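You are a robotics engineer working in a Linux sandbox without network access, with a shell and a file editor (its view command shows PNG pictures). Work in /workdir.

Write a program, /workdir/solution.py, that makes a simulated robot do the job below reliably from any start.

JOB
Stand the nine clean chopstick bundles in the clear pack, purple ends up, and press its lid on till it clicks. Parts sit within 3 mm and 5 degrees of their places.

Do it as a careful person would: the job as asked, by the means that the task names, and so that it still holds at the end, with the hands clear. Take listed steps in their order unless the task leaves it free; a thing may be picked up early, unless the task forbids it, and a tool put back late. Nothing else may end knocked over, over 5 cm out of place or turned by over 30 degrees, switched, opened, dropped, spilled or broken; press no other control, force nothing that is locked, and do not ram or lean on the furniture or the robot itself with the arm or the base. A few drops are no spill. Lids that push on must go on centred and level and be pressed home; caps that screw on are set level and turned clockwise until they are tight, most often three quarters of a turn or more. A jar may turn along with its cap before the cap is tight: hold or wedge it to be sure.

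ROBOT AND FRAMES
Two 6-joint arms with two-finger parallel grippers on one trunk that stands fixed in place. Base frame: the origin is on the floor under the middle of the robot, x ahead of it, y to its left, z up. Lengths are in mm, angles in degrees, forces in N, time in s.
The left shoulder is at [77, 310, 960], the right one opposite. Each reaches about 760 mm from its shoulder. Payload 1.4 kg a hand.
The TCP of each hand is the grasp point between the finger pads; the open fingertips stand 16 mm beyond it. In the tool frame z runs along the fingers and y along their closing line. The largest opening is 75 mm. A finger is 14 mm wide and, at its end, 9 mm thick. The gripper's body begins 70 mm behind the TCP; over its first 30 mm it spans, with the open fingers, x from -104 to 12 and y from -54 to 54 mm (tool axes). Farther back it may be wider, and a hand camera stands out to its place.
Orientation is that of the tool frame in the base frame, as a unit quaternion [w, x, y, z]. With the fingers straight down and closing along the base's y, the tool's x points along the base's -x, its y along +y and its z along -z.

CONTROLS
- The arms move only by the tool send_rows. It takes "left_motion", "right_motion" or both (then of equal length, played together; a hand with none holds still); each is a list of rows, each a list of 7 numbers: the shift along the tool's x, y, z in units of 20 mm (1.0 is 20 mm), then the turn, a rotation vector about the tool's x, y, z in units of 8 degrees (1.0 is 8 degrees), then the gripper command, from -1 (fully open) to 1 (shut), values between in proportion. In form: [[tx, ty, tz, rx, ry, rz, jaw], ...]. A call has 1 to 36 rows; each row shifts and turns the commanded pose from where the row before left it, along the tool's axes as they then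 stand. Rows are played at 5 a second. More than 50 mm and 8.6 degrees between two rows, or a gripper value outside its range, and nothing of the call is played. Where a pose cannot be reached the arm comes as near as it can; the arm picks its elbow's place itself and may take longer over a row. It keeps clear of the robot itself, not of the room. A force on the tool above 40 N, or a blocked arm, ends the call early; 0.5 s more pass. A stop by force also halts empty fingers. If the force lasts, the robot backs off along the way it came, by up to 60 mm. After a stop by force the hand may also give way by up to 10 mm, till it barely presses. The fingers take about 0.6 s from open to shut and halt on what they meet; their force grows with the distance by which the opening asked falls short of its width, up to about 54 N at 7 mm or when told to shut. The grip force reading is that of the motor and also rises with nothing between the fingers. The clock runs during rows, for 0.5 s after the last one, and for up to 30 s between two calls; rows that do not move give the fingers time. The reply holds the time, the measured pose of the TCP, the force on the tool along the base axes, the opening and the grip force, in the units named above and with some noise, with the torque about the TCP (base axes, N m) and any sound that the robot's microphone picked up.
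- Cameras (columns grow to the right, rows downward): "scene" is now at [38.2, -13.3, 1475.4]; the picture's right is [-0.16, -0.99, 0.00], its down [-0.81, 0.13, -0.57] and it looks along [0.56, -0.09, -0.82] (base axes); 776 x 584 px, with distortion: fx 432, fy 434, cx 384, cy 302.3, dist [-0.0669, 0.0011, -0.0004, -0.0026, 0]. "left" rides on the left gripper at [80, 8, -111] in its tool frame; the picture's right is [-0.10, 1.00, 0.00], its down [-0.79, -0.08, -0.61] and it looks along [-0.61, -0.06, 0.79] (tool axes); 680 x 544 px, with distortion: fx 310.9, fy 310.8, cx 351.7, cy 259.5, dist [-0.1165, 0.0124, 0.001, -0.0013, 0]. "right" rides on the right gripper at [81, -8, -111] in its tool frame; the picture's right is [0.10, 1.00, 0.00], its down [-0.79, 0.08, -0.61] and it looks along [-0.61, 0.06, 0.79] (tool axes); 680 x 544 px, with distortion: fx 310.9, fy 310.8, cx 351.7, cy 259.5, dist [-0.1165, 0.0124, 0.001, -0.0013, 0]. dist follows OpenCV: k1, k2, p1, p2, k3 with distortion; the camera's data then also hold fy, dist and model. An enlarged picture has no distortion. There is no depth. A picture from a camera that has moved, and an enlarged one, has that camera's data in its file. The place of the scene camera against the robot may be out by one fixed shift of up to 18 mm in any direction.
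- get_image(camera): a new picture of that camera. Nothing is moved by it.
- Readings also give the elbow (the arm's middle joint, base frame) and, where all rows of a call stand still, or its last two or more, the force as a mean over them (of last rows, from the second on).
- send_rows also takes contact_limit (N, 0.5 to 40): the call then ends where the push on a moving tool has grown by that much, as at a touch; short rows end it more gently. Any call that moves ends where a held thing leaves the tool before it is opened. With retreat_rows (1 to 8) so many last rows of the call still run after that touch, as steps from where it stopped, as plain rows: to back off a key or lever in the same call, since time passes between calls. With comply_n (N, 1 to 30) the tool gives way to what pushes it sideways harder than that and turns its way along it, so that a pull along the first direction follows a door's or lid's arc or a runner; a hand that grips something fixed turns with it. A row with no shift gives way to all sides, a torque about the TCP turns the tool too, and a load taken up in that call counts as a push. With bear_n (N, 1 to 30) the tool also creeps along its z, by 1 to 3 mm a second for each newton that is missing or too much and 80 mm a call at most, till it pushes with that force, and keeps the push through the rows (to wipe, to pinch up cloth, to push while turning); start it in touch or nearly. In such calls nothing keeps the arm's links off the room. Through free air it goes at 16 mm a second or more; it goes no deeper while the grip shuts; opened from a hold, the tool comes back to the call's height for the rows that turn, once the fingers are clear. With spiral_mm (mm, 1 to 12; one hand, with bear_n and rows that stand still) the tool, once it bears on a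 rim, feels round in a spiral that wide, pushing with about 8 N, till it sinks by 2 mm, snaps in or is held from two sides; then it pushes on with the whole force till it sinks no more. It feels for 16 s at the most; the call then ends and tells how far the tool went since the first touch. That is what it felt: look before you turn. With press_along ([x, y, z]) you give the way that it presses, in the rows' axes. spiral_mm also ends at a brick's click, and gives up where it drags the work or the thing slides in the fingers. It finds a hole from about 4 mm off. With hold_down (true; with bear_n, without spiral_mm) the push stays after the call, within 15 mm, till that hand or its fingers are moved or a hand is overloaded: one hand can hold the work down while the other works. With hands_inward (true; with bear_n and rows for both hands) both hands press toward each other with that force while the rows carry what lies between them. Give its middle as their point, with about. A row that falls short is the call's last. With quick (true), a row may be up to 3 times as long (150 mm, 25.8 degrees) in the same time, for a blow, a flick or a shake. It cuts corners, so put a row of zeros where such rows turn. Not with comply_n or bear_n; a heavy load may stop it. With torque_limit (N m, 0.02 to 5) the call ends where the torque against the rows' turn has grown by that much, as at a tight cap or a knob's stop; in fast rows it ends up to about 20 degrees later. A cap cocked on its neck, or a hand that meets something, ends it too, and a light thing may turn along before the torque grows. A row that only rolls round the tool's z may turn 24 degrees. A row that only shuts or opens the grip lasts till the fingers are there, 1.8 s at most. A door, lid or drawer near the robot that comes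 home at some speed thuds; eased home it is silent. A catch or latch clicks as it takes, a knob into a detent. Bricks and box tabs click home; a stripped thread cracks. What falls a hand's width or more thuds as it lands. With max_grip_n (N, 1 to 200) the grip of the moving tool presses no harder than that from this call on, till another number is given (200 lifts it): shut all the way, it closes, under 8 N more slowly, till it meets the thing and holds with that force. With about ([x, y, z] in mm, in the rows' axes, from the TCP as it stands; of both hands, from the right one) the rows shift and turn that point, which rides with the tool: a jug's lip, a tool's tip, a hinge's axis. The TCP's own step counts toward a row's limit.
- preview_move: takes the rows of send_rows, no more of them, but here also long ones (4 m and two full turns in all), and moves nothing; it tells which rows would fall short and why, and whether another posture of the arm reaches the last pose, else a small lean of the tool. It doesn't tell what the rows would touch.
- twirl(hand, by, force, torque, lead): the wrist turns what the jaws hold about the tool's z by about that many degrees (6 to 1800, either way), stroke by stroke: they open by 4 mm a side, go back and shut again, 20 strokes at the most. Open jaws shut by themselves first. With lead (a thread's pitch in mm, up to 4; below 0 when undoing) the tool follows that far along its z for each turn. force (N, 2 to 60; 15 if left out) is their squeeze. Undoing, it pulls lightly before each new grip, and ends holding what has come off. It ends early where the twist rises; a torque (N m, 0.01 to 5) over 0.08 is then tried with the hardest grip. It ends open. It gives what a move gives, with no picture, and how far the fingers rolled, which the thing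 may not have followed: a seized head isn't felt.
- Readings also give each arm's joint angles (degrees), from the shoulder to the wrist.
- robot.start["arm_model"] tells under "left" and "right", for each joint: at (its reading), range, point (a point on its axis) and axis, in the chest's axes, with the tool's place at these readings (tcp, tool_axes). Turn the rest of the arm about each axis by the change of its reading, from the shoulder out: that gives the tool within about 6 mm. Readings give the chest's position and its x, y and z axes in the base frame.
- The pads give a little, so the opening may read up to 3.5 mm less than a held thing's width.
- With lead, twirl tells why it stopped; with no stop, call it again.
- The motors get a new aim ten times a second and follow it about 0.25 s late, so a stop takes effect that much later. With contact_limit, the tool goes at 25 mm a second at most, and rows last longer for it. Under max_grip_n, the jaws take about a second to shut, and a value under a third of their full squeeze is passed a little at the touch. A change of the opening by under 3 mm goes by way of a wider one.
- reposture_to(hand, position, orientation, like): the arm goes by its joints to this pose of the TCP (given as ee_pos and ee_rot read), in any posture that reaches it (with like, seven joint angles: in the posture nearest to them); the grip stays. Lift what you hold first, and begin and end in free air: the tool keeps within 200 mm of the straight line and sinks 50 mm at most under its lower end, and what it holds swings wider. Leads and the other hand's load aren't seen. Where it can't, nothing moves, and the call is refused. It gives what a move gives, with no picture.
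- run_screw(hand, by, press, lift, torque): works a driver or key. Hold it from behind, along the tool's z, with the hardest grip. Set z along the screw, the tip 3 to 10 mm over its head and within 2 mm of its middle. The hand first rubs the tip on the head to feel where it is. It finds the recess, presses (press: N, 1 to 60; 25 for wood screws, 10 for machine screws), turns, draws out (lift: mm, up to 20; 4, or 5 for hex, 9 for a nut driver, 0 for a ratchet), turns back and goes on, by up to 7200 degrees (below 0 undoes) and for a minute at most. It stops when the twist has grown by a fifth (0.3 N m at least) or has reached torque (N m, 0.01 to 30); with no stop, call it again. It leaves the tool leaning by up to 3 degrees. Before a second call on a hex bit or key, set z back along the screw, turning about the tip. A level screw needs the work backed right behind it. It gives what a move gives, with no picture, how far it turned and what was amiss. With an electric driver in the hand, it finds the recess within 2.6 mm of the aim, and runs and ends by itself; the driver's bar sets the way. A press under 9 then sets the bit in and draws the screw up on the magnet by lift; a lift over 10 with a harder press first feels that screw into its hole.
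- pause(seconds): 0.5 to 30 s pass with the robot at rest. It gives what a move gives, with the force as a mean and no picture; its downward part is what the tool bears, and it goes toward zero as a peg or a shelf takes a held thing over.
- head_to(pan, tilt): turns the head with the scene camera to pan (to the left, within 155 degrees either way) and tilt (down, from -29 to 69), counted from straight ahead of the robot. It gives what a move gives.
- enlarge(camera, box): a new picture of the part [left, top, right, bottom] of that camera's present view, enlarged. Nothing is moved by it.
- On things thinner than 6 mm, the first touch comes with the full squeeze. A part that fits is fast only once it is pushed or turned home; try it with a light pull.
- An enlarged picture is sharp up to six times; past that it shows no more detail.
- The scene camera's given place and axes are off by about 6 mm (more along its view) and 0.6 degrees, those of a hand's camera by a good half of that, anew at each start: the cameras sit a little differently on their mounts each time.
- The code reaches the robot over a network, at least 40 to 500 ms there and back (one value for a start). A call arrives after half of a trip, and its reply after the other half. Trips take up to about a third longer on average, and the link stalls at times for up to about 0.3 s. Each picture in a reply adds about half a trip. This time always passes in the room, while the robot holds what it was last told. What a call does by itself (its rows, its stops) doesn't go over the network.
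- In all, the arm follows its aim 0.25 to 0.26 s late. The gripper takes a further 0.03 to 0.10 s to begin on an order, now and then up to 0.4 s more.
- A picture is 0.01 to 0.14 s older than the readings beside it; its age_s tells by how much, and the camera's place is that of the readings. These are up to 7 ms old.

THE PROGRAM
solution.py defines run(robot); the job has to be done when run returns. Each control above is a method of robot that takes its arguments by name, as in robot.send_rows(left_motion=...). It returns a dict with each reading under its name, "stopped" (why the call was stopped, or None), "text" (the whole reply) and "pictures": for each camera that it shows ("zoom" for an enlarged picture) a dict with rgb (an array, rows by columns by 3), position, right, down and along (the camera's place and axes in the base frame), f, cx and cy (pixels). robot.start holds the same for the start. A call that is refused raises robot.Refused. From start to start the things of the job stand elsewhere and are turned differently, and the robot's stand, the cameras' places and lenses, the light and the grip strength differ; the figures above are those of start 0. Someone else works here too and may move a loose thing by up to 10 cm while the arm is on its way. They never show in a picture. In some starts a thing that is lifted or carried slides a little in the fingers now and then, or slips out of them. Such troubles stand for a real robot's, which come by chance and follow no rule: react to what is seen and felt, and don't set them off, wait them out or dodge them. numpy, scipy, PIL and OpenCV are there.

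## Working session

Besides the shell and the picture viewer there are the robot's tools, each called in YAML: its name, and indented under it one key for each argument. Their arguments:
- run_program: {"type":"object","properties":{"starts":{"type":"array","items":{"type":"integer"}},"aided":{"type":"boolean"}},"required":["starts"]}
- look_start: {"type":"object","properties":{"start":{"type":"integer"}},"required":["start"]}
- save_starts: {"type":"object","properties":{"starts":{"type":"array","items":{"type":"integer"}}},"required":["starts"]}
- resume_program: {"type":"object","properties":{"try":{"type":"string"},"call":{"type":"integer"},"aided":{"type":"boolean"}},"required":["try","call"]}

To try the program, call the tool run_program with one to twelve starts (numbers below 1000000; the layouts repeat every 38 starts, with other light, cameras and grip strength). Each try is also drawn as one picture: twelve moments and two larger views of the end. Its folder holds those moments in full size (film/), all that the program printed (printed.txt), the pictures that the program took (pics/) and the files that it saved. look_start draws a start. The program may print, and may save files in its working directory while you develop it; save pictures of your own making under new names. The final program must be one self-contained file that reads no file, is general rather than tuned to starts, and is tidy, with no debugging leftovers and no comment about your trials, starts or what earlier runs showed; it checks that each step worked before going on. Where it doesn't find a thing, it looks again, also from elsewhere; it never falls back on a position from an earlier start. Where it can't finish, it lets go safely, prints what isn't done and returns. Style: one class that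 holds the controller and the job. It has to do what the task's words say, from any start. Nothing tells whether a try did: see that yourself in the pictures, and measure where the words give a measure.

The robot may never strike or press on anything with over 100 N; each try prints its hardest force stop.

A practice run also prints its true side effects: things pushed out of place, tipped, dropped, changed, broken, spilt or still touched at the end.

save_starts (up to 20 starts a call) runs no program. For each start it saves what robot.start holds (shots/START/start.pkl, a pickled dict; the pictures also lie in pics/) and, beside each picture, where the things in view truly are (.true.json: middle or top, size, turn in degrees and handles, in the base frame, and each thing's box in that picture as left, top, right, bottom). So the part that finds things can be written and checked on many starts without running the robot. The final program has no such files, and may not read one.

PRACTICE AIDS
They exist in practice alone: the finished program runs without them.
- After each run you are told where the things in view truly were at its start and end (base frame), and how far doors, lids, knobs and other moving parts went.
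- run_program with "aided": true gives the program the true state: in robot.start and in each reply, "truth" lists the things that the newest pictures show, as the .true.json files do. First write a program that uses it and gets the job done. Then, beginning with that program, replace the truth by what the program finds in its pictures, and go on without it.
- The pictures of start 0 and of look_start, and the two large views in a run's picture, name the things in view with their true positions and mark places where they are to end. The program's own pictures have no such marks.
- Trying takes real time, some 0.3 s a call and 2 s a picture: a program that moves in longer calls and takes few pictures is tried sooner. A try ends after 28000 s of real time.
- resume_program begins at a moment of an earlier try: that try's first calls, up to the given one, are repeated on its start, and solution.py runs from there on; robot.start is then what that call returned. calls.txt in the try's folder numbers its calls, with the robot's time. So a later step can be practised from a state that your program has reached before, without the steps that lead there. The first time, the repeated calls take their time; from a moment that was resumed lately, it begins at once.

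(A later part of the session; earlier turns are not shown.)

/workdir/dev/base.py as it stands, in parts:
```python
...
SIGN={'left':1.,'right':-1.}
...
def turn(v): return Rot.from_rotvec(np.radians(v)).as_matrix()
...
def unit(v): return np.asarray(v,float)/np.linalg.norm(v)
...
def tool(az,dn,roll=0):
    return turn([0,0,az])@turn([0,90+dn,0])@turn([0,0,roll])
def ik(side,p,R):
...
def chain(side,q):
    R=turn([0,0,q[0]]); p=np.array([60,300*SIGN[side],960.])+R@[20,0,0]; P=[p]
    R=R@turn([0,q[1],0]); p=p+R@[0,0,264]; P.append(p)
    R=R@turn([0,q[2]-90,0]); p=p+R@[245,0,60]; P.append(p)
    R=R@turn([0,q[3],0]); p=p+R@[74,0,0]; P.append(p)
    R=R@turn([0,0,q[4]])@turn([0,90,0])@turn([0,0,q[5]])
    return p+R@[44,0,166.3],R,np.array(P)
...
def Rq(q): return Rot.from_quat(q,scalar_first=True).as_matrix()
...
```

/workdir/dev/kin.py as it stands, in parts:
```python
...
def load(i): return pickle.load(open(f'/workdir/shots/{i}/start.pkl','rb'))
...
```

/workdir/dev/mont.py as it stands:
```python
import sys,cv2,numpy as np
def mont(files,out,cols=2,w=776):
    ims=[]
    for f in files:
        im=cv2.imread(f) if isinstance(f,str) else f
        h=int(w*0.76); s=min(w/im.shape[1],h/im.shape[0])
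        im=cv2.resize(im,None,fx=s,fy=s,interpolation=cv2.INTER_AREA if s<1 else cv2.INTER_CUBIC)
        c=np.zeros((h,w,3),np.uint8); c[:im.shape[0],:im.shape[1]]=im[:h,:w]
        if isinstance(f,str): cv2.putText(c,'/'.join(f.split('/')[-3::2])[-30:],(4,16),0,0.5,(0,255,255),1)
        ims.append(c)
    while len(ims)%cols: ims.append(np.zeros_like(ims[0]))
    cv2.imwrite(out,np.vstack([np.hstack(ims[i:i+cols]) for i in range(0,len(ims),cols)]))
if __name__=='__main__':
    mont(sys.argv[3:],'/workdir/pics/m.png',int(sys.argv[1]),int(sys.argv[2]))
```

View /workdir/pics/m.png

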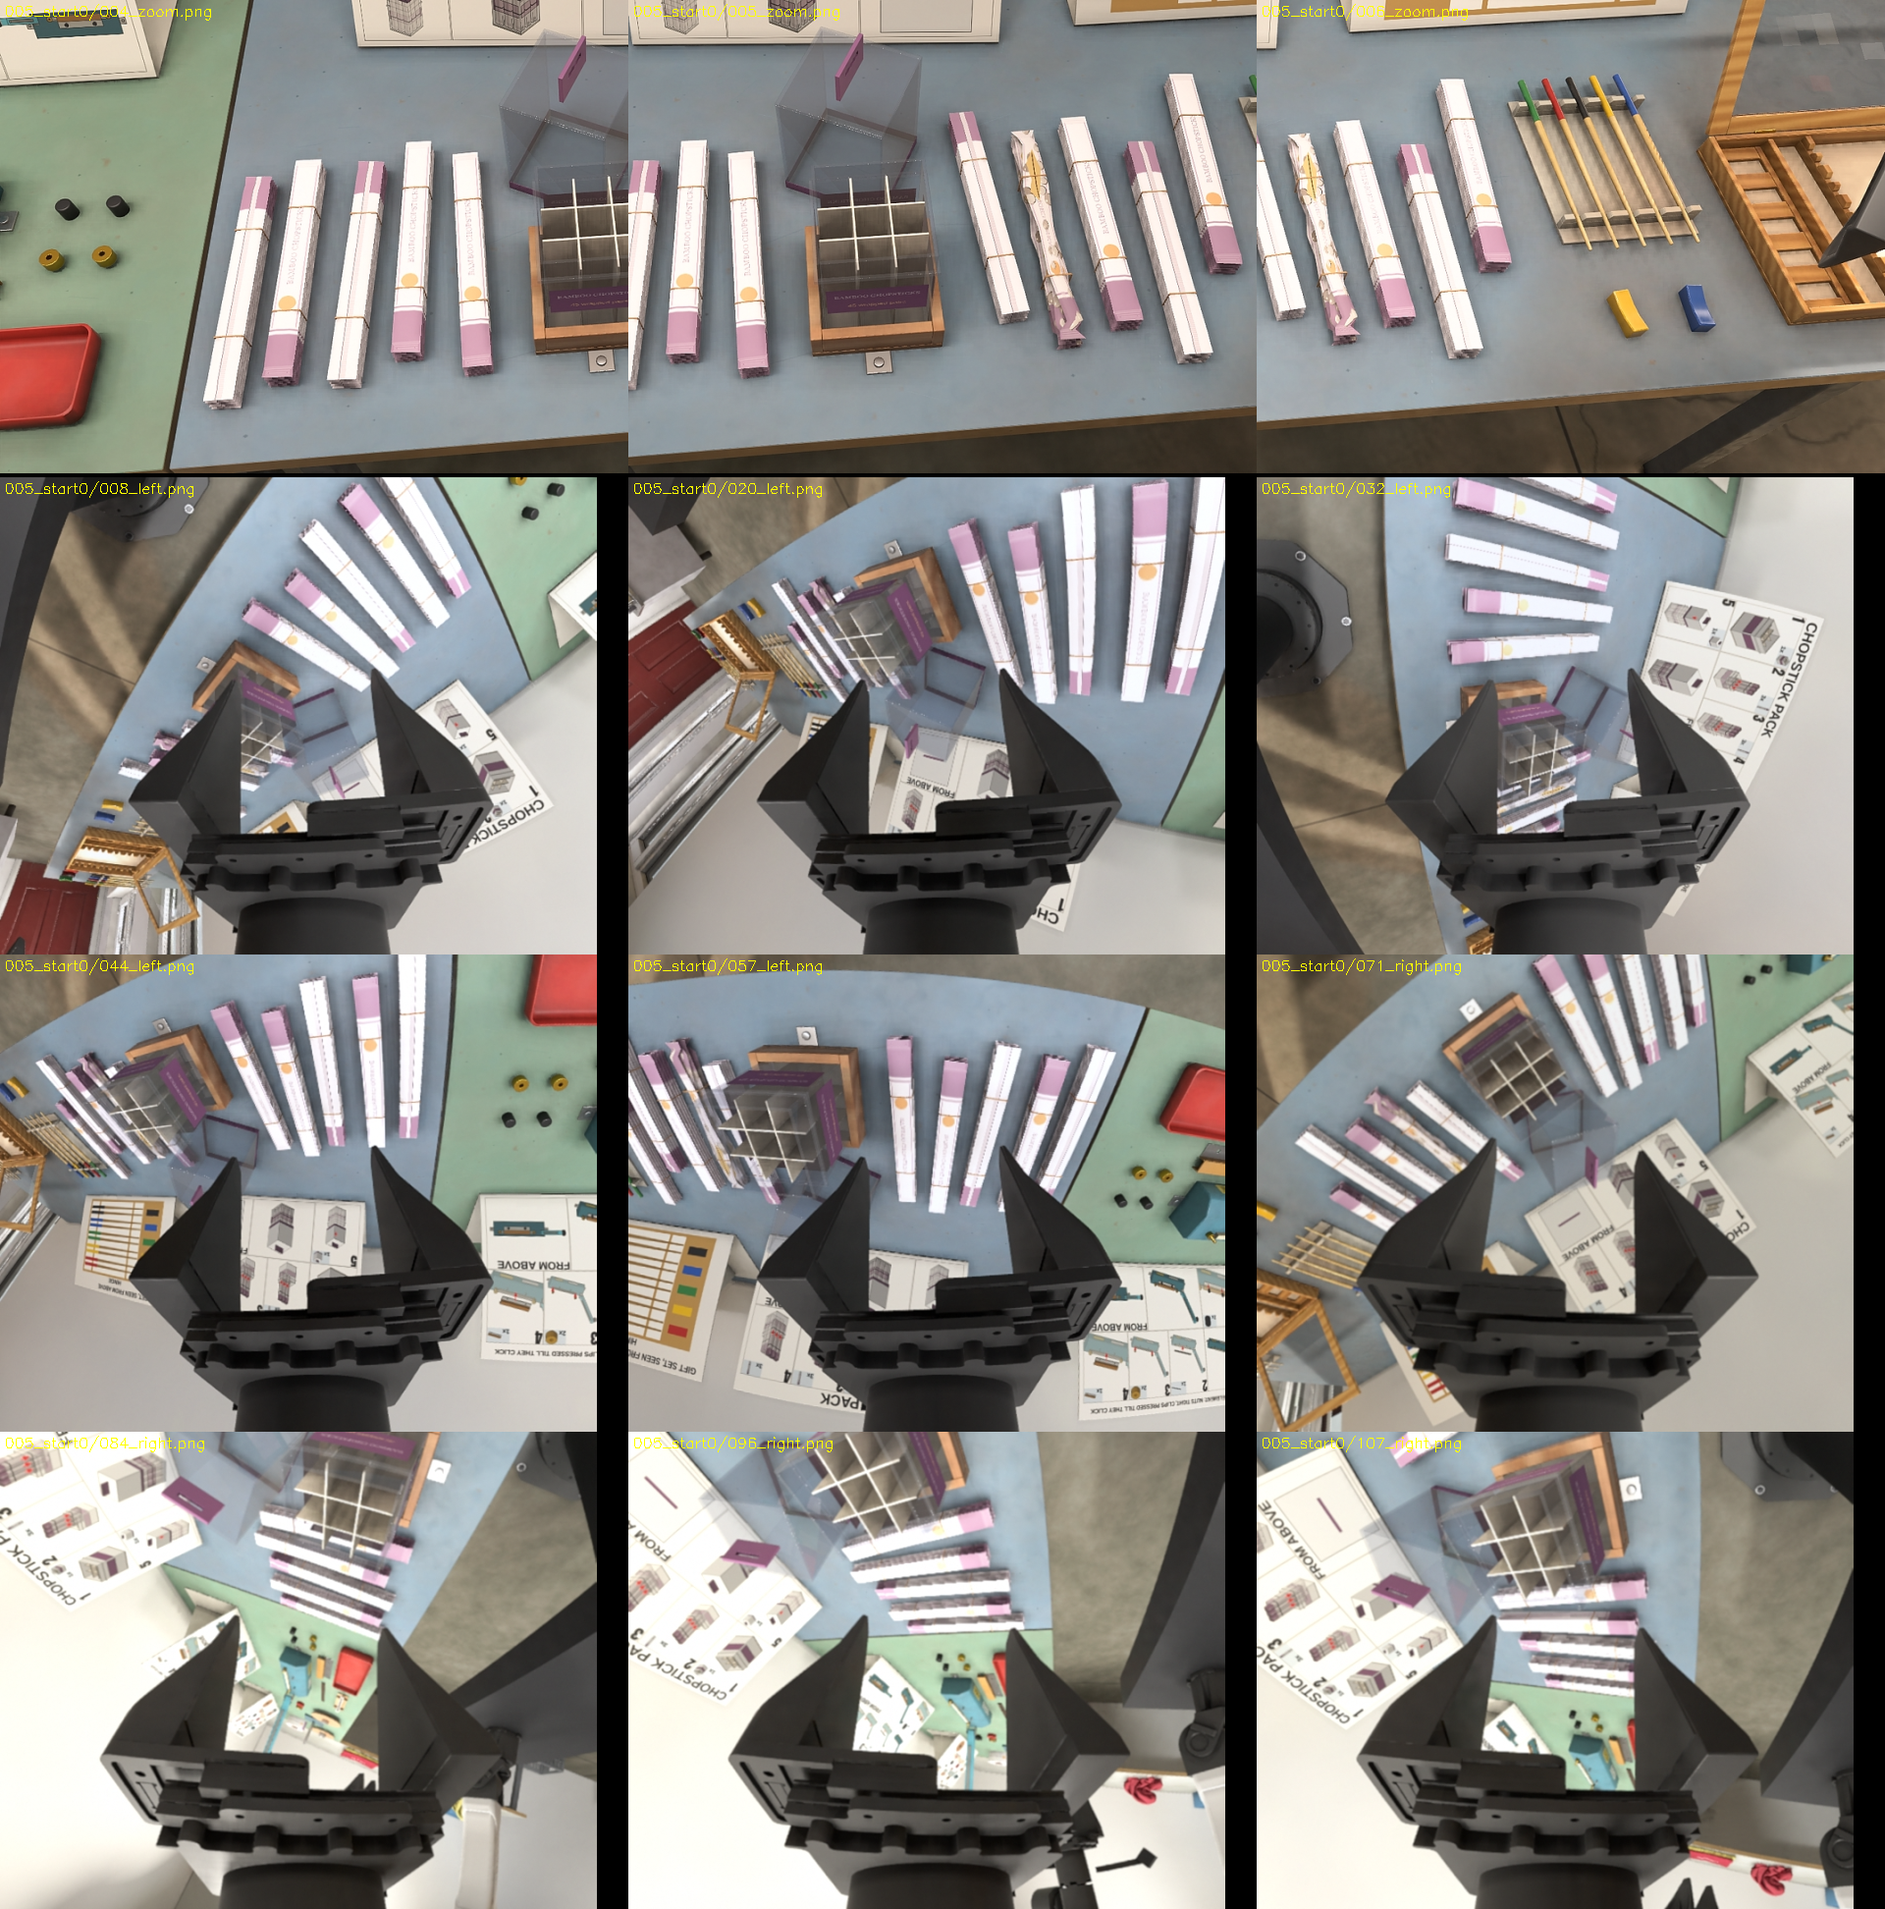

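```bash
cd /workdir/dev; cat > vis.py <<'E'
from base import *
from scipy import ndimage
def view(pic):
    R=np.c_[pic['right'],pic['down'],pic['along']]; u,_,v=np.linalg.svd(R)
    return dict(rgb=np.asarray(pic['rgb']),C=np.array(pic['position'],float),R=u@v,f=np.array([pic['f'],pic.get('fy',pic['f'])]),c=np.array([pic['cx'],pic['cy']]),dist=np.array(pic.get('dist',np.zeros(5)),float))
def project(v,P):
    Q=(P-v['C'])@v['R']; z=np.maximum(Q[...,2],1); x=Q[...,0]/z; y=Q[...,1]/z
    k1,k2,p1,p2,_=v['dist']; r=np.minimum(x*x+y*y,4); g=1+k1*r+k2*r*r
    return np.stack([x*g+2*p1*x*y+p2*(r+2*x*x),y*g+p1*(r+2*y*y)+2*p2*x*y],-1)*v['f']+v['c']+OFF
OFF=0.
def sample(im,uv,fill=np.nan):
    uv=np.asarray(uv,np.float32); s=uv.shape[:-1]; u=uv.reshape(-1,2); n=len(u); pad=(-n)%256
    u=np.vstack([u,np.zeros((pad,2),np.float32)]).reshape(-1,256,2)
    o=cv2.remap(im,u,None,cv2.INTER_LINEAR,borderMode=cv2.BORDER_CONSTANT,borderValue=(fill,)*4)
    return o.reshape(-1,*im.shape[2:])[:n].reshape(s+im.shape[2:])
def moved(v,x,about=None):
    about=v['C'] if about is None else about; D=turn(x[3:6])
    return dict(v,C=about+D@(v['C']-about)+x[:3],R=D@v['R'])
def find_edges(im,a,b,reach,ridge=False,floor=0.):
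    "a: image points; b: image step of 1 mm outward (normal to the edge)"
    t=np.linspace(-1,1,41)*(reach+1)
    prof=sample(im,a[:,None]+b[:,None]*t[None,:,None])
    px=np.median(np.linalg.norm(b,axis=1))*(t[1]-t[0]); sg=max(0.8,0.8/px)
    ok=np.isfinite(prof).all(1); prof=np.nan_to_num(prof)
    g=-ndimage.gaussian_filter1d(prof,sg,axis=1,order=2 if ridge else 1,mode='nearest')*(sg*sg if ridge else sg)*2.5
    w=g*np.exp(-0.5*(t/(1.3*reach))**2)
    i=np.clip(w.argmax(1),1,39); n=np.arange(len(a)); l,m,r=g[n,i-1],g[n,i],g[n,i+1]
    d=np.clip(0.5*(l-r)/np.minimum(l-2*m+r,-1e-9),-1,1)
    return t[i]+d*(t[1]-t[0]),ok&(m>floor)&(i>1)&(i<39),m
def fit(model,x0,sd,reaches,dbg=None,scale=0.5):
    """model(x)-> list of (view,image,P,tangent,outward,ridge,floor)"""
    x=np.array(x0,float); x0=x.copy(); sd=np.asarray(sd,float)
    for reach in reaches:
        obs=[]
        for v,im,P,T,N,ridge,floor in model(x):
            a=project(v,P); t=project(v,P+T)-a; t/=np.linalg.norm(t,axis=1)[:,None]+1e-9; n=t[:,::-1]*[1,-1]
            n*=np.sign(((project(v,P+N)-a)*n).sum(1))[:,None]
            k=(v['f'][0]/np.linalg.norm(P-v['C'],axis=1))[:,None]
            d,ok,m=find_edges(im,a,n*k,reach,ridge,floor)
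            obs.append((a+n*k*d[:,None],n/k,ok))
        def res(x): return np.concatenate([((project(m[0],m[2])-q)*n).sum(1)[ok] for m,(q,n,ok) in zip(model(x),obs)])
        J=np.stack([res(x+e*1e-2) for e in np.eye(len(x))],1); r=res(x); J=(J-r[:,None])/1e-2
        dx=np.zeros(len(x)); s=max(scale,reach/4)
        for _ in range(12):
            w=1/(1+((r+J@dx)/s)**2)**1.5/s**2*0.2
            H=J.T@(J*w[:,None])+np.diag(sd**-2.); dx=-np.linalg.solve(H,J.T@(w*r)+(x-x0)/sd**2)
        x+=dx
    r=res(x)
    if dbg is not None: dbg.append((model(x),obs))
    return x,np.linalg.inv(H),r,sum(len(o[2]) for o in obs)
def gripper_mask(rgb):
    g=cv2.GaussianBlur(rgb,(0,0),1.5).max(2); dark=(g<0.36*np.percentile(g,97)).astype(np.uint8)
    n,lab=cv2.connectedComponents(dark); l=np.bincount(lab[-20:,300:380].ravel()); l[0]=0
    return cv2.dilate((lab==l.argmax()).astype(np.uint8),np.ones((7,7)))>0
def draw(dbg,out):
    ims={}
    ms,obs=dbg[-1]
    for m,(q,n,ok) in zip(ms,obs):
        im=ims.setdefault(id(m[0]['rgb']),cv2.resize(m[0]['rgb'][...,::-1].copy(),None,fx=2,fy=2,interpolation=cv2.INTER_CUBIC))
        for p,a,o in zip(project(m[0],m[2]),q,ok):
            if abs(p).max()<3000:
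                cv2.circle(im,tuple(np.int32((p*2+.5)*16)),24,(0,200,0) if o else (0,0,255),-1,cv2.LINE_AA,4)
                if o: cv2.circle(im,tuple(np.int32((a*2+.5)*16)),16,(255,0,0),-1,cv2.LINE_AA,4)
    return list(ims.values())
def outline(c,yaw,w=12.,l=120.,z=762.5):
    u=np.array([np.cos(np.radians(yaw)),np.sin(np.radians(yaw)),0]); n=np.array([-u[1],u[0],0]); c=np.array([c[0],c[1],z])
    s=np.linspace(-110,110,16)[:,None]; e=np.linspace(-8,8,6)[:,None]
    P=np.vstack([c+u*s+n*w,c+u*s-n*w,c+n*e+u*l,c+n*e-u*l])
    T=np.array([u]*32+[n]*12); N=np.array([n]*16+[-n]*16+[u]*6+[-u]*6)
    return P,T,N
def grid(c,yaw,pitch=32.,z=868.,l=46):
    R=turn([0,0,yaw]); s=np.array([-44,-38,-32,-26,-21,-10,-5,0,5,10,21,26,32,38,44])[:,None]; c=np.array([c[0],c[1],z]);P=[];T=[];N=[]
    for a,b in((R[:,0],R[:,1]),(R[:,1],R[:,0])):
        for o in(-.5,.5): P+=list(c+a*s+b*o*pitch); T+=[a]*len(s); N+=[b]*len(s)
    return np.array(P),np.array(T),np.array(N)
E
cat > t1.py <<'E'
from vis import *
from mont import mont
import json,glob
PACK={0:(435,-50),2:(435,0),10:(435,-50),14:(435,-150)}
for s in PACK:
    log=pickle.load(open(f'../runs/005_start{s}/log.pkl','rb'))
    B=[t for t in json.load(open(f'../shots/{s}/pics/000_scene.true.json'))['things'] if t['name']=='chopstick bundle']
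    V=[view(l['pic']) for l in log[1:4]]; I=[v['rgb'][...,0].astype(np.float32)/255 for v in V]
    def bm(x):
        O=[outline(t['centre'],t['yaw']+90,x[6],x[7]) for t in B]; P,T,N=[np.vstack(a) for a in zip(*O)]
        return P,T,N
    P,T,N=bm([0]*6+[12,120]); best=[]
    for dx in range(-30,31,3):
        for dy in range(-30,31,3):
            best.append((np.nanmean(np.concatenate([sample(i,project(v,P-3*N+[dx,dy,0]))-sample(i,project(v,P+3*N+[dx,dy,0])) for v,i in zip(V,I)])),dx,dy))
    _,dx,dy=max(best)
    x,C,r,n=fit(lambda x:[(moved(v,x),i,*bm(x),False,0.05) for v,i in zip(V,I)],[-dx,-dy,0,0,0,0,12,120],[20,20,20,1,1,1,3,3],[8,5,3,2,2],d:=[])
    print(s,np.round(x,2).tolist(),np.median(abs(r)),len(r),n)
    V=[moved(v,x) for v in V]
    best=max((np.nanmean(sample(I[1],project(V[1],grid(PACK[s],0,32,z)[0]))),z) for z in range(840,890))
    y,C,r,n=fit(lambda y:[(v,i,*grid(np.add(PACK[s],[0,y[0]]),y[1],y[2],y[3]),True,0.03) for v,i in zip(V,I)],[0,0,32,best[1]],[3,3,3,20],[4,3,2,2],d2:=[])
    print('   grid',np.round(y,2).tolist(),np.median(abs(r)),len(r))
mont(draw(d,0)[1:2]+draw(d2,0)[1:2],'../pics/m.png',1,1200)
E
python3 t1.py
```

```text
0 [1.52, -11.24, 11.14, -0.32, -0.45, 0.15, 13.06, 120.53] 0.2584018064360384 664 1188
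   grid [-0.56, 0.07, 31.07, 868.71] 0.08196439585983063 113
2 [5.33, 0.69, 8.47, -0.04, 0.02, 0.38, 13.15, 120.21] 0.21919605651759383 601 1188
   grid [-0.33, 0.08, 31.03, 869.45] 0.10125487950072047 120
10 [-6.02, -5.02, -6.22, -0.11, -0.83, -0.46, 13.12, 120.91] 0.2222348085873707 657 1188
   grid [-0.64, 0.04, 31.16, 867.95] 0.05049205757292791 113
14 [6.19, -6.42, -3.03, 0.01, 0.24, -0.55, 13.23, 119.76] 0.20317272461287195 654 1188
   grid [0.92, 0.04, 30.88, 870.64] 0.06887670564842277 105
```

```bash
cd /workdir/dev; cat > t2.py <<'E'
from vis import *
from mont import mont
import json,glob,itertools
PACK={0:(435,-50),2:(435,0),10:(435,-50),14:(435,-150)}
out={}
for s in PACK:
    log=pickle.load(open(f'../runs/005_start{s}/log.pkl','rb'))
    B=[t for t in json.load(open(f'../shots/{s}/pics/000_scene.true.json'))['things'] if t['name']=='chopstick bundle']
    V=[view(l['pic']) for l in log[1:4]]; I=[v['rgb'][...,0].astype(np.float32)/255 for v in V]
    OL=[outline(t['centre'],t['yaw']+90,13.1,120.3) for t in B]
    G=grid(PACK[s],0,31,869)
    ims=[]; prev={}
    for l in log[4:]:
        k=l['cam']; v=view(l['pic']); tcp=np.array(l['read'][k+'_ee_pos']); R=Rq(l['read'][k+'_ee_rot'])
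        im=v['rgb'][...,0].astype(np.float32)/255; im[gripper_mask(v['rgb'])]=np.nan
        P,T,N=[np.vstack(a) for a in zip(*OL)]
        d=v['C']-P; keep=(d[:,2]>0.55*np.linalg.norm(d,axis=1))
        t=np.linspace(0,1,30)[:,None,None]; X=P+d*t
        keep&=~((abs(X[...,0]-PACK[s][0])<60)&(abs(X[...,1]-PACK[s][1])<60)&(X[...,2]<890)).any(0)
        P,T,N=P[keep],T[keep],N[keep]
        bl=cv2.GaussianBlur(im,(0,0),1.5); best=[]
        rs=np.array(list(itertools.product(np.arange(-9,9.1,.75),np.arange(-9,9.1,.75),np.arange(-7.5,7.6,1.5))))
        D=Rot.from_rotvec(np.radians(rs@v['R'].T)).as_matrix()
        def pr(Q): return project(v,np.einsum('nij,mi->nmj',D,Q[::2]-tcp)+tcp)
        sc=np.nansum(sample(bl,pr(P-5*N))-sample(bl,pr(P+6*N)),1)
        x0=np.r_[0,0,0,v['R']@rs[sc.argmax()]]
        x,C,r,n=fit(lambda x:[(moved(v,x,tcp),im,P,T,N,False,0.04)],x0,[20,20,20,4,4,4],[10,8,5,3],d:=[])
        x,C,r,n=fit(lambda x:[(moved(v,x,tcp),im,P,T,N,False,0.04),(moved(v,x,tcp),im,*G,True,0.03)],x,[20,20,20,4,4,4],[5,3,2,2],d:=[])
        q=ik(k,tcp,R)[0]
        if s in(0,14): print(s,k[0],q.round().astype(int),x[:3],x[3:],'tool',x[:3]@R,x[3:]@R,'%.2f %d'%(np.median(abs(r)),len(r)))
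        ims+=draw(d,0); out.setdefault((s,k),[]).append((tcp,R,x,C,np.median(abs(r)),len(r)))
mont(ims[:44:11],'../pics/m.png',2,800)
pickle.dump(out,open('cal.pkl','wb'))
E
python3 t2.py
```

```text
0 l [-39  17  83  73  12   3] [-3.3  1.5  2.2] [-0.6 -0.5 -1.1] tool [ 3.2 -0.4 -2.8] [ 0.3 -1.   0.9] 0.24 240
0 l [-30  34  60  66 -25 -32] [-5.6  3.1  0.6] [-0.3 -1.5 -1.2] tool [ 5.6  2.  -2.4] [ 0.4 -0.7  1.8] 0.26 299
0 l [-36  24  59  79  -8  35] [0.  2.7 1.6] [-0.8 -0.9 -1.2] tool [ 1.9  1.  -2.3] [-0.2 -1.1  1.2] 0.25 206
0 l [-25  25  76  63 -18  24] [-1.4  2.1  2. ] [-0.5 -1.4 -1.1] tool [ 1.6 -0.2 -2.7] [-0.3 -1.1  1.5] 0.18 170
0 l [-37  38  55  67 -14  10] [-0.4  5.2  0.7] [-0.6 -1.2 -1.2] tool [ 3.5  2.7 -2.7] [ 0.1 -1.   1.5] 0.15 154
0 l [-14  23  80  66 -27  -4] [-4.   2.7  1. ] [-0.5 -1.8 -0.9] tool [ 4.2  0.9 -2.3] [ 0.3 -1.3  1.6] 0.25 255
0 l [-24  39  56  67 -30  10] [-0.9  6.1 -0. ] [-0.8 -1.7 -0.7] tool [ 3.8  3.4 -3.5] [ 0.  -1.3  1.5] 0.10 127
0 l [-23 -17 108  58 -14  65] [-1.3  1.   4.4] [-0.6 -1.3 -1.4] tool [-1.   0.5 -4.5] [-0.7 -1.2  1.5] 0.23 159
0 l [-13  22  78  71  -5  -5] [-5.8  1.6  3.1] [-0.6 -1.4 -1.2] tool [ 5.4  0.4 -4.1] [ 0.6 -1.4  1.2] 0.23 266
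0 l [-42   8  90  65  16  16] [-3.1  1.5  2.5] [-0.4 -0.4 -1.2] tool [ 2.3 -0.6 -3.5] [ 0.1 -0.9  0.9] 0.23 238
0 l [-52  16  91  63  36  22] [-3.   1.1  2.5] [-0.1  0.2 -1. ] tool [ 2.2 -0.5 -3.4] [ 0.2 -0.6  0.7] 0.21 263
0 l [-17 -21 119  54 -19  90] [ 0.2 -0.7  5.4] [-0.6 -1.4 -1.6] tool [-2.   2.9 -4.1] [-0.9 -0.9  1.8] 0.22 166
0 l [-54  -6 113  58  30 -94] [-10.3  -1.4  -1.9] [ 0.5 -0.3 -1. ] tool [ 7.8  5.8 -4.1] [ 0.4 -0.2  1.1] 0.26 208
0 l [-58  -1  85  73  23  20] [-3.7  1.   1.9] [-0.1 -0.4 -1.4] tool [ 1.3 -1.8 -3.7] [ 0.  -0.8  1.2] 0.31 245
0 l [ -8  13  85  65 -14  93] [-0.5  1.3  5.7] [-1.  -1.4 -1. ] tool [-0.1  1.  -5.8] [-1.4 -0.9  1.1] 0.28 261
0 l [ -8  17  80  73 -12  -3] [-6.3  1.6  2.7] [-0.5 -1.7 -1.1] tool [ 5.8  0.2 -4. ] [ 0.5 -1.5  1.3] 0.28 268
0 l [-59   1  96  57  17  18] [-2.3  2.7  1.3] [-0.2 -0.4 -1.6] tool [ 2.6 -0.6 -2.8] [ 0.1 -0.9  1.4] 0.23 157
0 l [-16 -19  94  80  -7 -56] [-9.4 -0.4  2.3] [ 0.  -1.3 -1.4] tool [ 7.1  3.8 -5.5] [ 1.  -0.4  1.6] 0.32 328
0 l [-34  -1  87  72  -6 -21] [-5.6  3.1  1. ] [-0.3 -1.3 -1.1] tool [ 5.5  1.1 -3.2] [ 0.4 -1.   1.3] 0.40 347
0 l [-48  -3 114  41  12   9] [-2.6  2.5  2.1] [-0.  -0.6 -1.2] tool [ 2.3  0.1 -3.5] [ 0.1 -0.7  1.2] 0.23 202
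0 l [-25  28  73  77  -1 -36] [-5.9  1.8  3.1] [-0.7 -1.  -1.4] tool [ 5.4  2.8 -3.3] [ 0.9 -0.8  1.4] 0.27 301
0 l [-34  25  66  79  -6  85] [ 3.1 -0.7  3.1] [-0.9 -0.3 -1.1] tool [ 0.6  3.5 -2.6] [-0.6 -0.8  1.1] 0.20 215
0 r [ 72  37  57  82 -32  40] [-8.5 13.1 -8.6] [ 3.9 -0.3 -1.4] tool [ 2.7 17.6  1.5] [-2.2 -1.3  3.2] 0.21 216
0 r [  9 -13 115  59  16 -86] [-3.5 10.1  7.4] [ 1.2 -2.7 -1.5] tool [-12.2   0.2  -4.5] [ 3.2 -0.4  0.8] 0.16 113
0 r [  18   28   68   78    6 -101] [-4.4  6.2  1.7] [ 1.8 -2.6 -2.1] tool [-7.7  0.6 -1.2] [ 3.3 -0.1  1.8] 0.17 176
0 r [27 20 65 77  8 61] [0.7 2.9 3.8] [ 3.1 -2.6 -1.5] tool [ 0.8  3.9 -2.7] [-3.9 -1.   1.4] 0.26 336
0 r [   9  -17  115   45   21 -107] [-8.2  6.  10.8] [ 1.8 -2.5 -0.9] tool [-10.7  -4.2  -9.4] [3.1 0.4 0.4] 0.18 188
0 r [21 12 77 83  8 57] [1.9 2.  1.4] [ 3.  -3.  -1.8] tool [-0.4  2.9 -0.9] [-4.2 -1.   1.5] 0.26 355
0 r [ 51  26  73  63 -13  26] [-3.  11.6 -0.2] [ 3.6 -1.  -1.3] tool [-1.6 11.9  0.2] [-2.3 -2.2  2.4] 0.29 300
0 r [ 47  10  83  76 -20  -5] [-5.1 15.  -1.9] [ 3.6 -1.1 -1.5] tool [-8.2 13.6 -1.6] [-1.1 -2.7  2.9] 0.38 279
0 r [ 31   4  96  49  11 -57] [-5.6 11.2  6.7] [ 2.5 -1.4 -0.8] tool [-13.4   3.7  -2.7] [ 1.8 -2.1  0.9] 0.15 163
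0 r [14 10 87 76 -3 78] [ 1.2 -0.3  2.3] [ 2.8 -3.7 -1.5] tool [-1.   1.2 -2.2] [-4.4  0.7  2. ] 0.28 207
0 r [ 23   9  86  65  13 -14] [0.9 7.1 4.2] [ 2.7 -2.  -1.4] tool [-6.3  5.3 -1.3] [-0.3 -3.4  1.2] 0.27 218
0 r [ 28  12  92  48   6 -61] [-3.4  8.9  5.8] [ 2.6 -1.6 -1.2] tool [-10.4   1.6  -3.7] [ 2.  -2.1  1.5] 0.09 110
0 r [ -1   6  88  72   4 -28] [3.5 3.2 3.1] [ 2.  -3.2 -1.4] tool [-5.2  1.2 -1.9] [ 0.  -3.7  1.6] 0.38 249
0 r [ 45  13  84  58  -1 -22] [-4.4 13.1  2.1] [ 3.2 -0.8 -1. ] tool [-10.7   9.    0.3] [-0.  -3.   1.7] 0.26 230
0 r [ 29   3 102  63  -5 -45] [-3.2 11.7  0.2] [ 2.9 -2.1 -1.7] tool [-10.3   6.4  -0.6] [ 1.3 -3.   2.3] 0.20 168
0 r [ 31  -8 112  54 -10  -1] [0.3 9.6 3.7] [ 3.5 -1.9 -1.4] tool [-6.3  7.6 -3. ] [-1.3 -3.   2.6] 0.37 226
0 r [ 55  28  75  57 -21  71] [-2.5  6.8  0.7] [ 4.1 -1.2 -0.8] tool [ 4.2  5.8 -1.5] [-3.5 -0.1  2.6] 0.34 223
0 r [53 32 46 83  4 63] [-4.2 11.1 -0.3] [ 3.4 -0.9 -1.2] tool [6.1 9.7 3. ] [-3.4 -0.8  1.3] 0.44 331
0 r [ 47  18  88  56 -12 -26] [-6.5 13.6  0.6] [ 3.1 -1.  -1.3] tool [-11.   10.2  -1.8] [ 0.3 -2.7  2.3] 0.20 170
0 r [ 58   5 101  49 -15  88] [-5.1  7.8  2.3] [ 3.8 -1.2 -1. ] tool [ 7.9  4.8 -2.7] [-3.4  0.4  2.3] 0.30 267
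0 r [ 12  24  78  77   1 -57] [-0.3  7.3 -1.8] [ 1.8 -3.  -2. ] tool [-6.7  3.   1.9] [ 2.1 -2.8  2. ] 0.29 204
0 r [  4   0  86  80   5 -12] [3.5 3.2 2.8] [ 2.4 -3.2 -1.3] tool [-4.8  2.1 -1.6] [-1.  -3.8  1.5] 0.32 301
14 l [-39  16  83  73  12   3] [ 1.7  3.6 -0.5] [ 2.9  1.  -3.9] tool [1.2 3.7 1.1] [-1.1  1.8  4.5] 0.35 209
14 l [-30  34  60  66 -24 -32] [-0.7  3.3 -5.9] [ 2.1 -0.9 -3.9] tool [1.3 5.8 3.3] [-1.8  1.4  3.9] 0.30 274
14 l [-36  24  59  80  -8  35] [ 3.3  2.9 -2.6] [ 2.8 -0.4 -3.6] tool [2.5 3.9 2.2] [-0.   2.3  4. ] 0.22 222
14 l [-25  25  76  63 -18  24] [ 1.   2.  -2.7] [ 2.4 -0.6 -3.8] tool [1.8 2.4 1.8] [-0.5  2.1  4. ] 0.29 196
14 l [-37  38  55  67 -14  10] [ 3.2  4.6 -4. ] [ 2.8 -0.8 -3.7] tool [2.7 5.9 2.2] [-0.9  2.3  4. ] 0.18 164
14 l [-14  23  81  66 -27  -4] [-1.1  1.2 -3.4] [ 1.8 -0.5 -3.7] tool [1.7 2.3 2.3] [-1.4  1.7  3.6] 0.27 264
14 l [-24  40  55  67 -30  10] [ 2.7  3.6 -5.3] [ 2.  -1.1 -3.4] tool [1.8 6.3 2.4] [-0.8  2.   3.5] 0.22 178
14 l [-22 -17 109  57 -14  65] [ 0.9 -1.1 -2.5] [ 3.  -0.9 -3.1] tool [ 0.1 -0.2  2.9] [0.8 1.6 4.1] 0.27 247
14 l [-13  22  77  71  -5  -5] [-1.6  0.7 -0.2] [ 2.   1.  -4.2] tool [ 1.7  0.5 -0.1] [-1.1  1.7  4.3] 0.29 261
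14 l [-42   8  89  66  16  16] [ 2.2  3.3 -1. ] [ 3.6  0.6 -3.5] tool [1.8 3.2 1.8] [-0.7  1.9  4.7] 0.31 247
14 l [-52  16  92  62  36  22] [5.4 2.8 2.1] [ 4.4  1.3 -3.1] tool [1. 6. 2.] [-0.5  1.8  5.2] 0.35 220
14 l [-16 -21 119  55 -20  91] [ 2.9 -1.2 -1.4] [ 2.6 -0.8 -3.3] tool [0.6 2.1 2.7] [1.4 0.8 3.9] 0.27 196
14 l [-54  -6 114  58  30 -94] [-0.5  5.7 -3.6] [ 4.1  1.3 -3.4] tool [-1.8  5.6  3.3] [-1.6 -0.6  5.2] 0.24 208
14 l [-58  -1  84  73  23  20] [ 4.1  5.2 -1.4] [ 4.2 -0.6 -3.2] tool [4.4 4.3 2.8] [-0.6  1.8  5. ] 0.28 256
14 l [ -8  13  85  65 -13  93] [ 1.7 -3.2 -0.4] [ 2.2 -0.  -3.6] tool [-2.5  2.1  1.7] [1.3 0.9 3.9] 0.24 272
14 l [ -8  16  80  73 -11  -3] [-1.8  0.2 -0.6] [ 2.   0.8 -4.1] tool [1.9 0.1 0.2] [-1.1  1.8  4.1] 0.28 269
14 l [-59   1  97  57  17  18] [ 4.5  3.6 -1.9] [ 4.3 -0.8 -3.2] tool [3.1 4.4 3. ] [-0.6  2.3  4.9] 0.26 214
14 l [-16 -18  94  80  -7 -56] [-4.   2.8 -5.1] [ 2.6  0.6 -3.9] tool [1.9 6.3 2.5] [-1.8  0.7  4.4] 0.27 286
14 l [-34  -1  87  72  -6 -22] [ 0.6  5.5 -3.9] [ 3.  -0.2 -3.6] tool [1.7 6.2 2.1] [-1.7  1.4  4.1] 0.33 282
14 l [-48  -2 114  41  12   9] [ 3.5  5.4 -2.8] [ 4.  -0.3 -3.3] tool [3.6 5.2 3. ] [-0.8  2.   4.7] 0.28 242
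14 l [-25  28  73  76  -1 -36] [-0.9  3.6 -0.6] [ 1.7  1.3 -4.5] tool [0.2 3.7 0.5] [-1.8  1.1  4.5] 0.24 261
14 l [-34  25  66  79  -5  85] [ 3.2  0.4 -1.3] [ 2.2 -0.2 -3.9] tool [2.1 2.3 1.5] [1.4 1.4 4. ] 0.29 203
14 r [ 72  38  55  83 -31  39] [ 9.  -6.3 -1.9] [-2.8 -2.   0.5] tool [-2.6 -8.3  6.9] [ 3.  -0.7 -1.7] 0.23 223
14 r [  9 -12 115  59  16 -86] [ 3.7 -1.7 -5.1] [-2.2  1.2  0.1] tool [ 3.7 -1.8  5.1] [-1.5  1.9 -0.3] 0.11 130
14 r [  19   29   67   78    6 -100] [ 3.8 -1.5 -3.1] [-2.5  1.   0.3] tool [ 3.4 -2.2  3.1] [-2.1  1.6 -0.4] 0.17 236
14 r [27 20 66 77  8 61] [ 0.8 -5.  -8.2] [-3.1  0.  -0.2] tool [-3.2 -6.2  6.6] [ 2.6 -1.6 -0.5] 0.32 353
14 r [   9  -17  114   45   21 -107] [ 4.   0.5 -6.9] [-2.1  1.4 -0.5] tool [2.6 1.8 7.3] [-2.3  1.1  0. ] 0.21 255
14 r [21 11 78 82  8 57] [-0.2 -5.  -5.9] [-2.8  0.2  0.2] tool [-2.8 -5.3  4.8] [ 2.4 -1.4 -0.4] 0.30 364
14 r [ 51  26  73  63 -13  26] [ 5.4 -6.9 -4.5] [-3.  -0.8 -0.1] tool [-0.5 -8.1  5.5] [ 2.9  0.3 -1.1] 0.24 275
14 r [ 47  10  83  76 -20  -5] [ 5.4 -5.  -0.6] [-2.8 -0.6  0.4] tool [ 0.7 -6.8  3. ] [ 2.2  1.4 -1.4] 0.28 290
14 r [ 31   4  96  49  11 -57] [ 5.  -2.9 -5.8] [-2.7  0.4 -0.3] tool [ 5.5 -2.9  5.4] [-0.5  2.7 -0.5] 0.23 217
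14 r [14 10 87 76 -3 78] [-2.6 -2.4 -4.7] [-2.5  0.6  0.6] tool [-0.7 -3.9  4.4] [ 1.6 -1.9 -1. ] 0.19 234
14 r [ 23  10  86  65  14 -14] [ 3.4 -6.  -5.8] [-2.7  0.4 -0.2] tool [ 3.1 -7.5  4. ] [ 1.8  2.  -0.2] 0.25 274
14 r [ 28  12  92  48   6 -61] [ 5.3 -4.2 -4.2] [-2.5  0.6 -0.4] tool [ 5.6 -3.6  4.3] [-0.6  2.5 -0.4] 0.16 222
14 r [ -1   6  88  73   4 -28] [ 0.6 -2.2 -2.9] [-1.7  1.4  0.3] tool [ 1.1 -2.1  2.9] [ 0.8  2.  -0.6] 0.36 245
14 r [ 45  13  84  58  -2 -22] [ 6.3 -5.  -4.7] [-2.9 -0.4 -0.2] tool [ 4.  -6.9  4.9] [ 1.4  2.5 -0.8] 0.30 232
14 r [ 28   3 102  63  -5 -45] [ 4.4 -3.9 -2. ] [-2.5  0.3  0.4] tool [ 2.6 -4.9  2.8] [ 0.4  2.3 -0.9] 0.20 215
14 r [ 31  -8 112  54 -10  -1] [ 3.2 -7.  -2.9] [-2.6  0.  -0.1] tool [ 1.9 -7.1  3.7] [ 2.1  1.2 -0.9] 0.25 262
14 r [ 55  28  75  57 -21  71] [ 4.5 -7.7 -7.1] [-3.2 -1.3 -0.1] tool [-3.4 -7.4  8. ] [ 2.2 -2.1 -1.5] 0.25 260
14 r [53 32 47 82  4 63] [  2.9  -3.7 -10.5] [-3.4 -1.4 -0.1] tool [-2.6 -6.5  9.2] [ 3.  -1.8 -0.8] 0.37 290
14 r [ 47  18  88  56 -12 -26] [ 6.2 -4.6 -2.7] [-2.8 -0.4  0.2] tool [ 3.1 -6.2  4.4] [ 1.2  2.3 -1.3] 0.32 236
14 r [ 58   5 101  49 -15  88] [  5.6  -6.2 -10. ] [-3.3 -1.4 -0.4] tool [-5.4 -6.4  9.9] [ 1.9 -2.8 -1.4] 0.38 205
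14 r [ 12  25  77  77   1 -57] [ 3.5 -2.6 -0.8] [-2.1  0.9  0.7] tool [ 1.2 -4.2  0.8] [-0.1  2.3 -0.7] 0.22 194
14 r [  4   0  86  80   5 -12] [-0.1 -3.9 -3.4] [-2.   1.   0.3] tool [ 2.  -3.8  2.9] [ 1.5  1.6 -0.7] 0.35 383
```

```bash
cd /workdir/dev; cat > t3.py <<'E'
from vis import *
D=pickle.load(open('cal.pkl','rb'))
def axes(k,q):
    p,R,P=chain(k,q); n=turn([0,0,q[0]])@[0,1,0]; d=unit(P[3]-P[2])
    A=np.array([[0,0,1],n,n,n,np.cross(d,n),R[:,2]]); O=np.array([[60,300*SIGN[k],960],P[0],P[1],P[2],P[3],P[3]])
    ms=[(1.2,(P[0]+P[1])/2,2),(1.0,(P[1]+P[2])/2,3),(.4,P[3],4),(.35,P[3]+R[:,2]*20,5),(.6,P[3]+R[:,2]*80+R[:,0]*10,6)]
    g=np.array([sum(np.cross((c-O[j])/1000,[0,0,-9.8*m])@A[j] for m,c,l in ms if j<l) for j in range(6)])
    return np.c_[np.cross(A,p-O)*np.pi/180,A].T,g,R
for name in ('off','off+mount','off+mount+sag','off+mount+sag+dir','off+mount+sag+dir+sign','off+mount+sag+base'):
  print(name)
  for (s,k),L in D.items():
    X=[];Y=[];W=[]; qp=ik(k,[250,480*SIGN[k],1030],tool(35*SIGN[k],70))[0]
    for tcp,R,x,C,e,n in L:
        q=ik(k,tcp,R)[0]; J,g,R=axes(k,q); cols=[J]; sd=[3]*6; dq=np.sign(q-qp); qp=q
        if 'mount' in name: M=np.zeros((6,6)); M[:3,:3]=R; M[3:,3:]=R; cols.append(M); sd+=[8]*3+[3]*3
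        if 'sag' in name: cols.append(J[:,1:5]*g[1:5]); sd+=[1]*4
        if 'dir' in name: cols.append(J*dq); sd+=[1]*6
        if 'sign' in name: cols.append((J*np.tanh(g*20))[:,3:]); sd+=[1]*3
        if 'base' in name: M=np.eye(6); M[:3,3:]=np.cross(np.eye(3),tcp-[60,300*SIGN[k],960]).T*np.pi/180; cols.append(M); sd+=[8]*3+[1]*3
        if n<140 or e>0.45: continue
        X.append(np.hstack(cols)); Y.append(x); W.append(np.linalg.cholesky(np.linalg.inv(C+np.diag([.5,.5,.5,.1,.1,.1])**2)).T)
    X=np.array(X);Y=np.array(Y);W=np.array(W)
    A=np.vstack([*(W@X),np.diag(1/np.array(sd))]); b=np.r_[np.einsum('nij,nj->ni',W,Y).ravel(),np.zeros(len(sd))]
    th=np.linalg.lstsq(A,b,rcond=None)[0]; r=Y-X@th
    print('  ',s,k[0],len(Y),np.round(r.std(0),2).tolist(),th if name in('off+mount+sag+dir','off+mount+sag','off') else '')
E
python3 t3.py
```

```text
off
   0 l 21 [2.66, 1.57, 2.27, 0.28, 0.22, 0.19] [ 0.1 -1.4  1.2 -0.6 -0.5  1.4]
   0 r 20 [2.06, 3.95, 3.89, 0.41, 0.38, 0.18] [ 0.4 -1.7  2.1 -3.4  1.2  2.2]
   2 l 19 [1.63, 1.43, 1.36, 0.26, 0.25, 0.19] [ 0.7  0.3 -0.4  1.3 -0.9  2.9]
   2 r 19 [2.54, 2.34, 2.07, 0.26, 0.34, 0.14] [-0.2 -0.9  0.   0.9  0.3  0.7]
   10 l 20 [1.52, 2.6, 1.51, 0.26, 0.17, 0.23] [-0.2 -0.8  1.8 -0.7  0.4 -0.3]
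   10 r 20 [4.42, 2.69, 1.3, 0.28, 0.18, 0.15] [ 0.5  0.5  0.7 -1.1 -0.5  0.3]
   14 l 22 [1.09, 1.94, 1.72, 0.21, 0.23, 0.18] [-0.2  1.1 -1.   1.6  0.9  4.3]
   14 r 21 [1.85, 2.53, 1.39, 0.33, 0.28, 0.14] [ 0.1  1.5 -1.1  1.2 -2.2 -0.7]
off+mount
   0 l 21 [1.05, 0.99, 1.28, 0.21, 0.2, 0.18] 
   0 r 20 [1.66, 3.12, 4.0, 0.37, 0.3, 0.17] 
   2 l 19 [0.97, 1.3, 1.24, 0.17, 0.15, 0.13] 
   2 r 19 [0.8, 1.03, 1.24, 0.2, 0.18, 0.12] 
   10 l 20 [0.8, 0.77, 1.12, 0.18, 0.12, 0.16] 
   10 r 20 [0.73, 1.01, 1.61, 0.23, 0.17, 0.15] 
   14 l 22 [1.22, 1.66, 1.36, 0.13, 0.17, 0.11] 
   14 r 21 [0.96, 1.79, 1.38, 0.26, 0.17, 0.11] 
off+mount+sag
   0 l 21 [0.95, 1.04, 1.0, 0.22, 0.21, 0.18] [-0.  -1.2  1.2 -1.2 -0.7  0.8  3.   2.5 -4.1 -0.3 -0.4  0.5  0.1 -0.   0.3  0.1]
   0 r 20 [1.49, 3.09, 1.99, 0.45, 0.4, 0.15] [ 0.6 -4.5  3.4 -4.5  0.8  1.2 -3.1  0.7 -3.4 -0.4  0.2  1.2  0.3  0.1 -0.   1.6]
   2 l 19 [0.98, 1.14, 1.01, 0.15, 0.16, 0.13] [ 0.7  0.5 -4.1  1.4 -1.4  1.6  1.6  2.   1.3 -0.6  0.2  1.4 -0.   0.6  0.4 -0.1]
   2 r 19 [0.72, 0.93, 0.88, 0.19, 0.15, 0.12] [-0.2 -1.4 -0.1 -0.5  0.6  0.3  3.1 -0.2 -5.9  0.5  0.1  0.3  0.1  0.2  0.4  1. ]
   10 l 20 [0.82, 0.76, 1.03, 0.17, 0.14, 0.15] [ 0.1 -0.8  0.1 -0.3  0.2 -0.2  3.6 -2.6  2.2 -0.2  0.4  0.1  0.1  0.1  0.4 -0. ]
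   10 r 20 [0.7, 0.96, 1.31, 0.21, 0.18, 0.15] [ 0.1 -1.1 -1.  -0.3 -0.4  0.2 -4.   4.7  5.3  0.  -0.1 -0.3  0.1  0.3  0.2  0.5]
   14 l 22 [1.19, 1.56, 1.19, 0.15, 0.19, 0.11] [-0.   1.  -3.8  2.2  0.5  2.3 -0.5  1.4  4.4 -0.5  0.5  2.1 -0.   0.4  0.3  0.1]
   14 r 21 [0.83, 1.68, 1.03, 0.25, 0.18, 0.11] [ 0.2  1.2 -5.3  2.6 -2.2 -0.4 -0.4 -1.9  6.7  0.1 -0.4 -0.2  0.   0.6  0.2 -0.3]
off+mount+sag+dir
   0 l 21 [0.9, 1.02, 0.96, 0.24, 0.2, 0.16] [-0.  -1.2  0.7 -1.3 -0.7  0.8  2.9  2.4 -5.  -0.3 -0.4  0.5  0.1  0.1  0.2  0.2 -0.1 -0.  -0.   0.   0.  -0. ]
   0 r 20 [1.47, 3.17, 1.87, 0.44, 0.39, 0.13] [ 0.7 -4.7  3.6 -4.4  0.7  1.3 -2.9  0.5 -3.3 -0.4  0.2  1.2  0.4  0.  -0.1  1.6 -0.1  0.   0.1  0.  -0.  -0.1]
   2 l 19 [0.83, 0.67, 0.91, 0.14, 0.14, 0.14] [ 0.7  0.6 -4.4  1.2 -1.4  1.6  1.3  2.  -0.6 -0.6  0.2  1.4 -0.   0.7  0.2  0.1 -0.2 -0.1 -0.   0.  -0.   0. ]
   2 r 19 [0.58, 0.69, 0.75, 0.18, 0.13, 0.09] [-0.2 -1.6 -0.  -0.5  0.5  0.4  3.3 -0.3 -6.3  0.4  0.1  0.4  0.1  0.2  0.3  0.9 -0.1 -0.   0.  -0.  -0.  -0.1]
   10 l 20 [0.81, 0.7, 0.98, 0.18, 0.13, 0.13] [ 0.1 -0.8 -0.2 -0.5  0.2 -0.2  3.5 -2.7  1.2 -0.2  0.4  0.1  0.1  0.2  0.3  0.1 -0.1 -0.  -0.   0.  -0.  -0. ]
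   10 r 20 [0.53, 0.61, 1.24, 0.2, 0.15, 0.14] [ 0.2 -1.2 -0.6 -0.3 -0.4  0.2 -3.8  4.5  5.1 -0.  -0.1 -0.2  0.2  0.2  0.1  0.3 -0.1 -0.   0.1 -0.  -0.1 -0. ]
   14 l 22 [0.96, 1.08, 1.17, 0.15, 0.19, 0.15] [-0.1  1.2 -3.8  2.   0.6  2.2 -0.5  1.3  2.5 -0.5  0.4  2.1 -0.   0.5  0.1  0.2 -0.2 -0.1 -0.  -0.  -0.1  0. ]
   14 r 21 [0.76, 1.22, 0.98, 0.25, 0.16, 0.1] [ 0.3  1.  -4.8  2.6 -2.2 -0.4 -0.1 -2.1  6.4  0.1 -0.4 -0.1  0.   0.5  0.1 -0.9 -0.2 -0.1  0.  -0.  -0.1 -0. ]
off+mount+sag+dir+sign
   0 l 21 [0.9, 1.03, 0.95, 0.24, 0.2, 0.16] 
   0 r 20 [1.45, 3.18, 1.87, 0.44, 0.39, 0.12] 
   2 l 19 [0.83, 0.69, 0.9, 0.14, 0.13, 0.14] 
   2 r 19 [0.56, 0.7, 0.75, 0.18, 0.13, 0.09] 
   10 l 20 [0.82, 0.71, 0.98, 0.18, 0.12, 0.13] 
   10 r 20 [0.49, 0.61, 1.24, 0.2, 0.15, 0.14] 
   14 l 22 [0.95, 1.08, 1.16, 0.15, 0.19, 0.14] 
   14 r 21 [0.75, 1.22, 0.99, 0.25, 0.16, 0.09] 
off+mount+sag+base
   0 l 21 [0.61, 0.84, 0.36, 0.1, 0.1, 0.17] 
   0 r 20 [0.51, 0.73, 0.51, 0.09, 0.12, 0.14] 
   2 l 19 [0.46, 0.75, 0.46, 0.07, 0.09, 0.16] 
   2 r 19 [0.44, 0.77, 0.5, 0.05, 0.06, 0.11] 
   10 l 20 [0.65, 0.76, 0.57, 0.11, 0.11, 0.16] 
   10 r 20 [0.5, 0.78, 0.5, 0.06, 0.09, 0.13] 
   14 l 22 [0.67, 0.8, 0.6, 0.09, 0.11, 0.12] 
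   14 r 21 [0.47, 0.71, 0.35, 0.07, 0.06, 0.12] 
```

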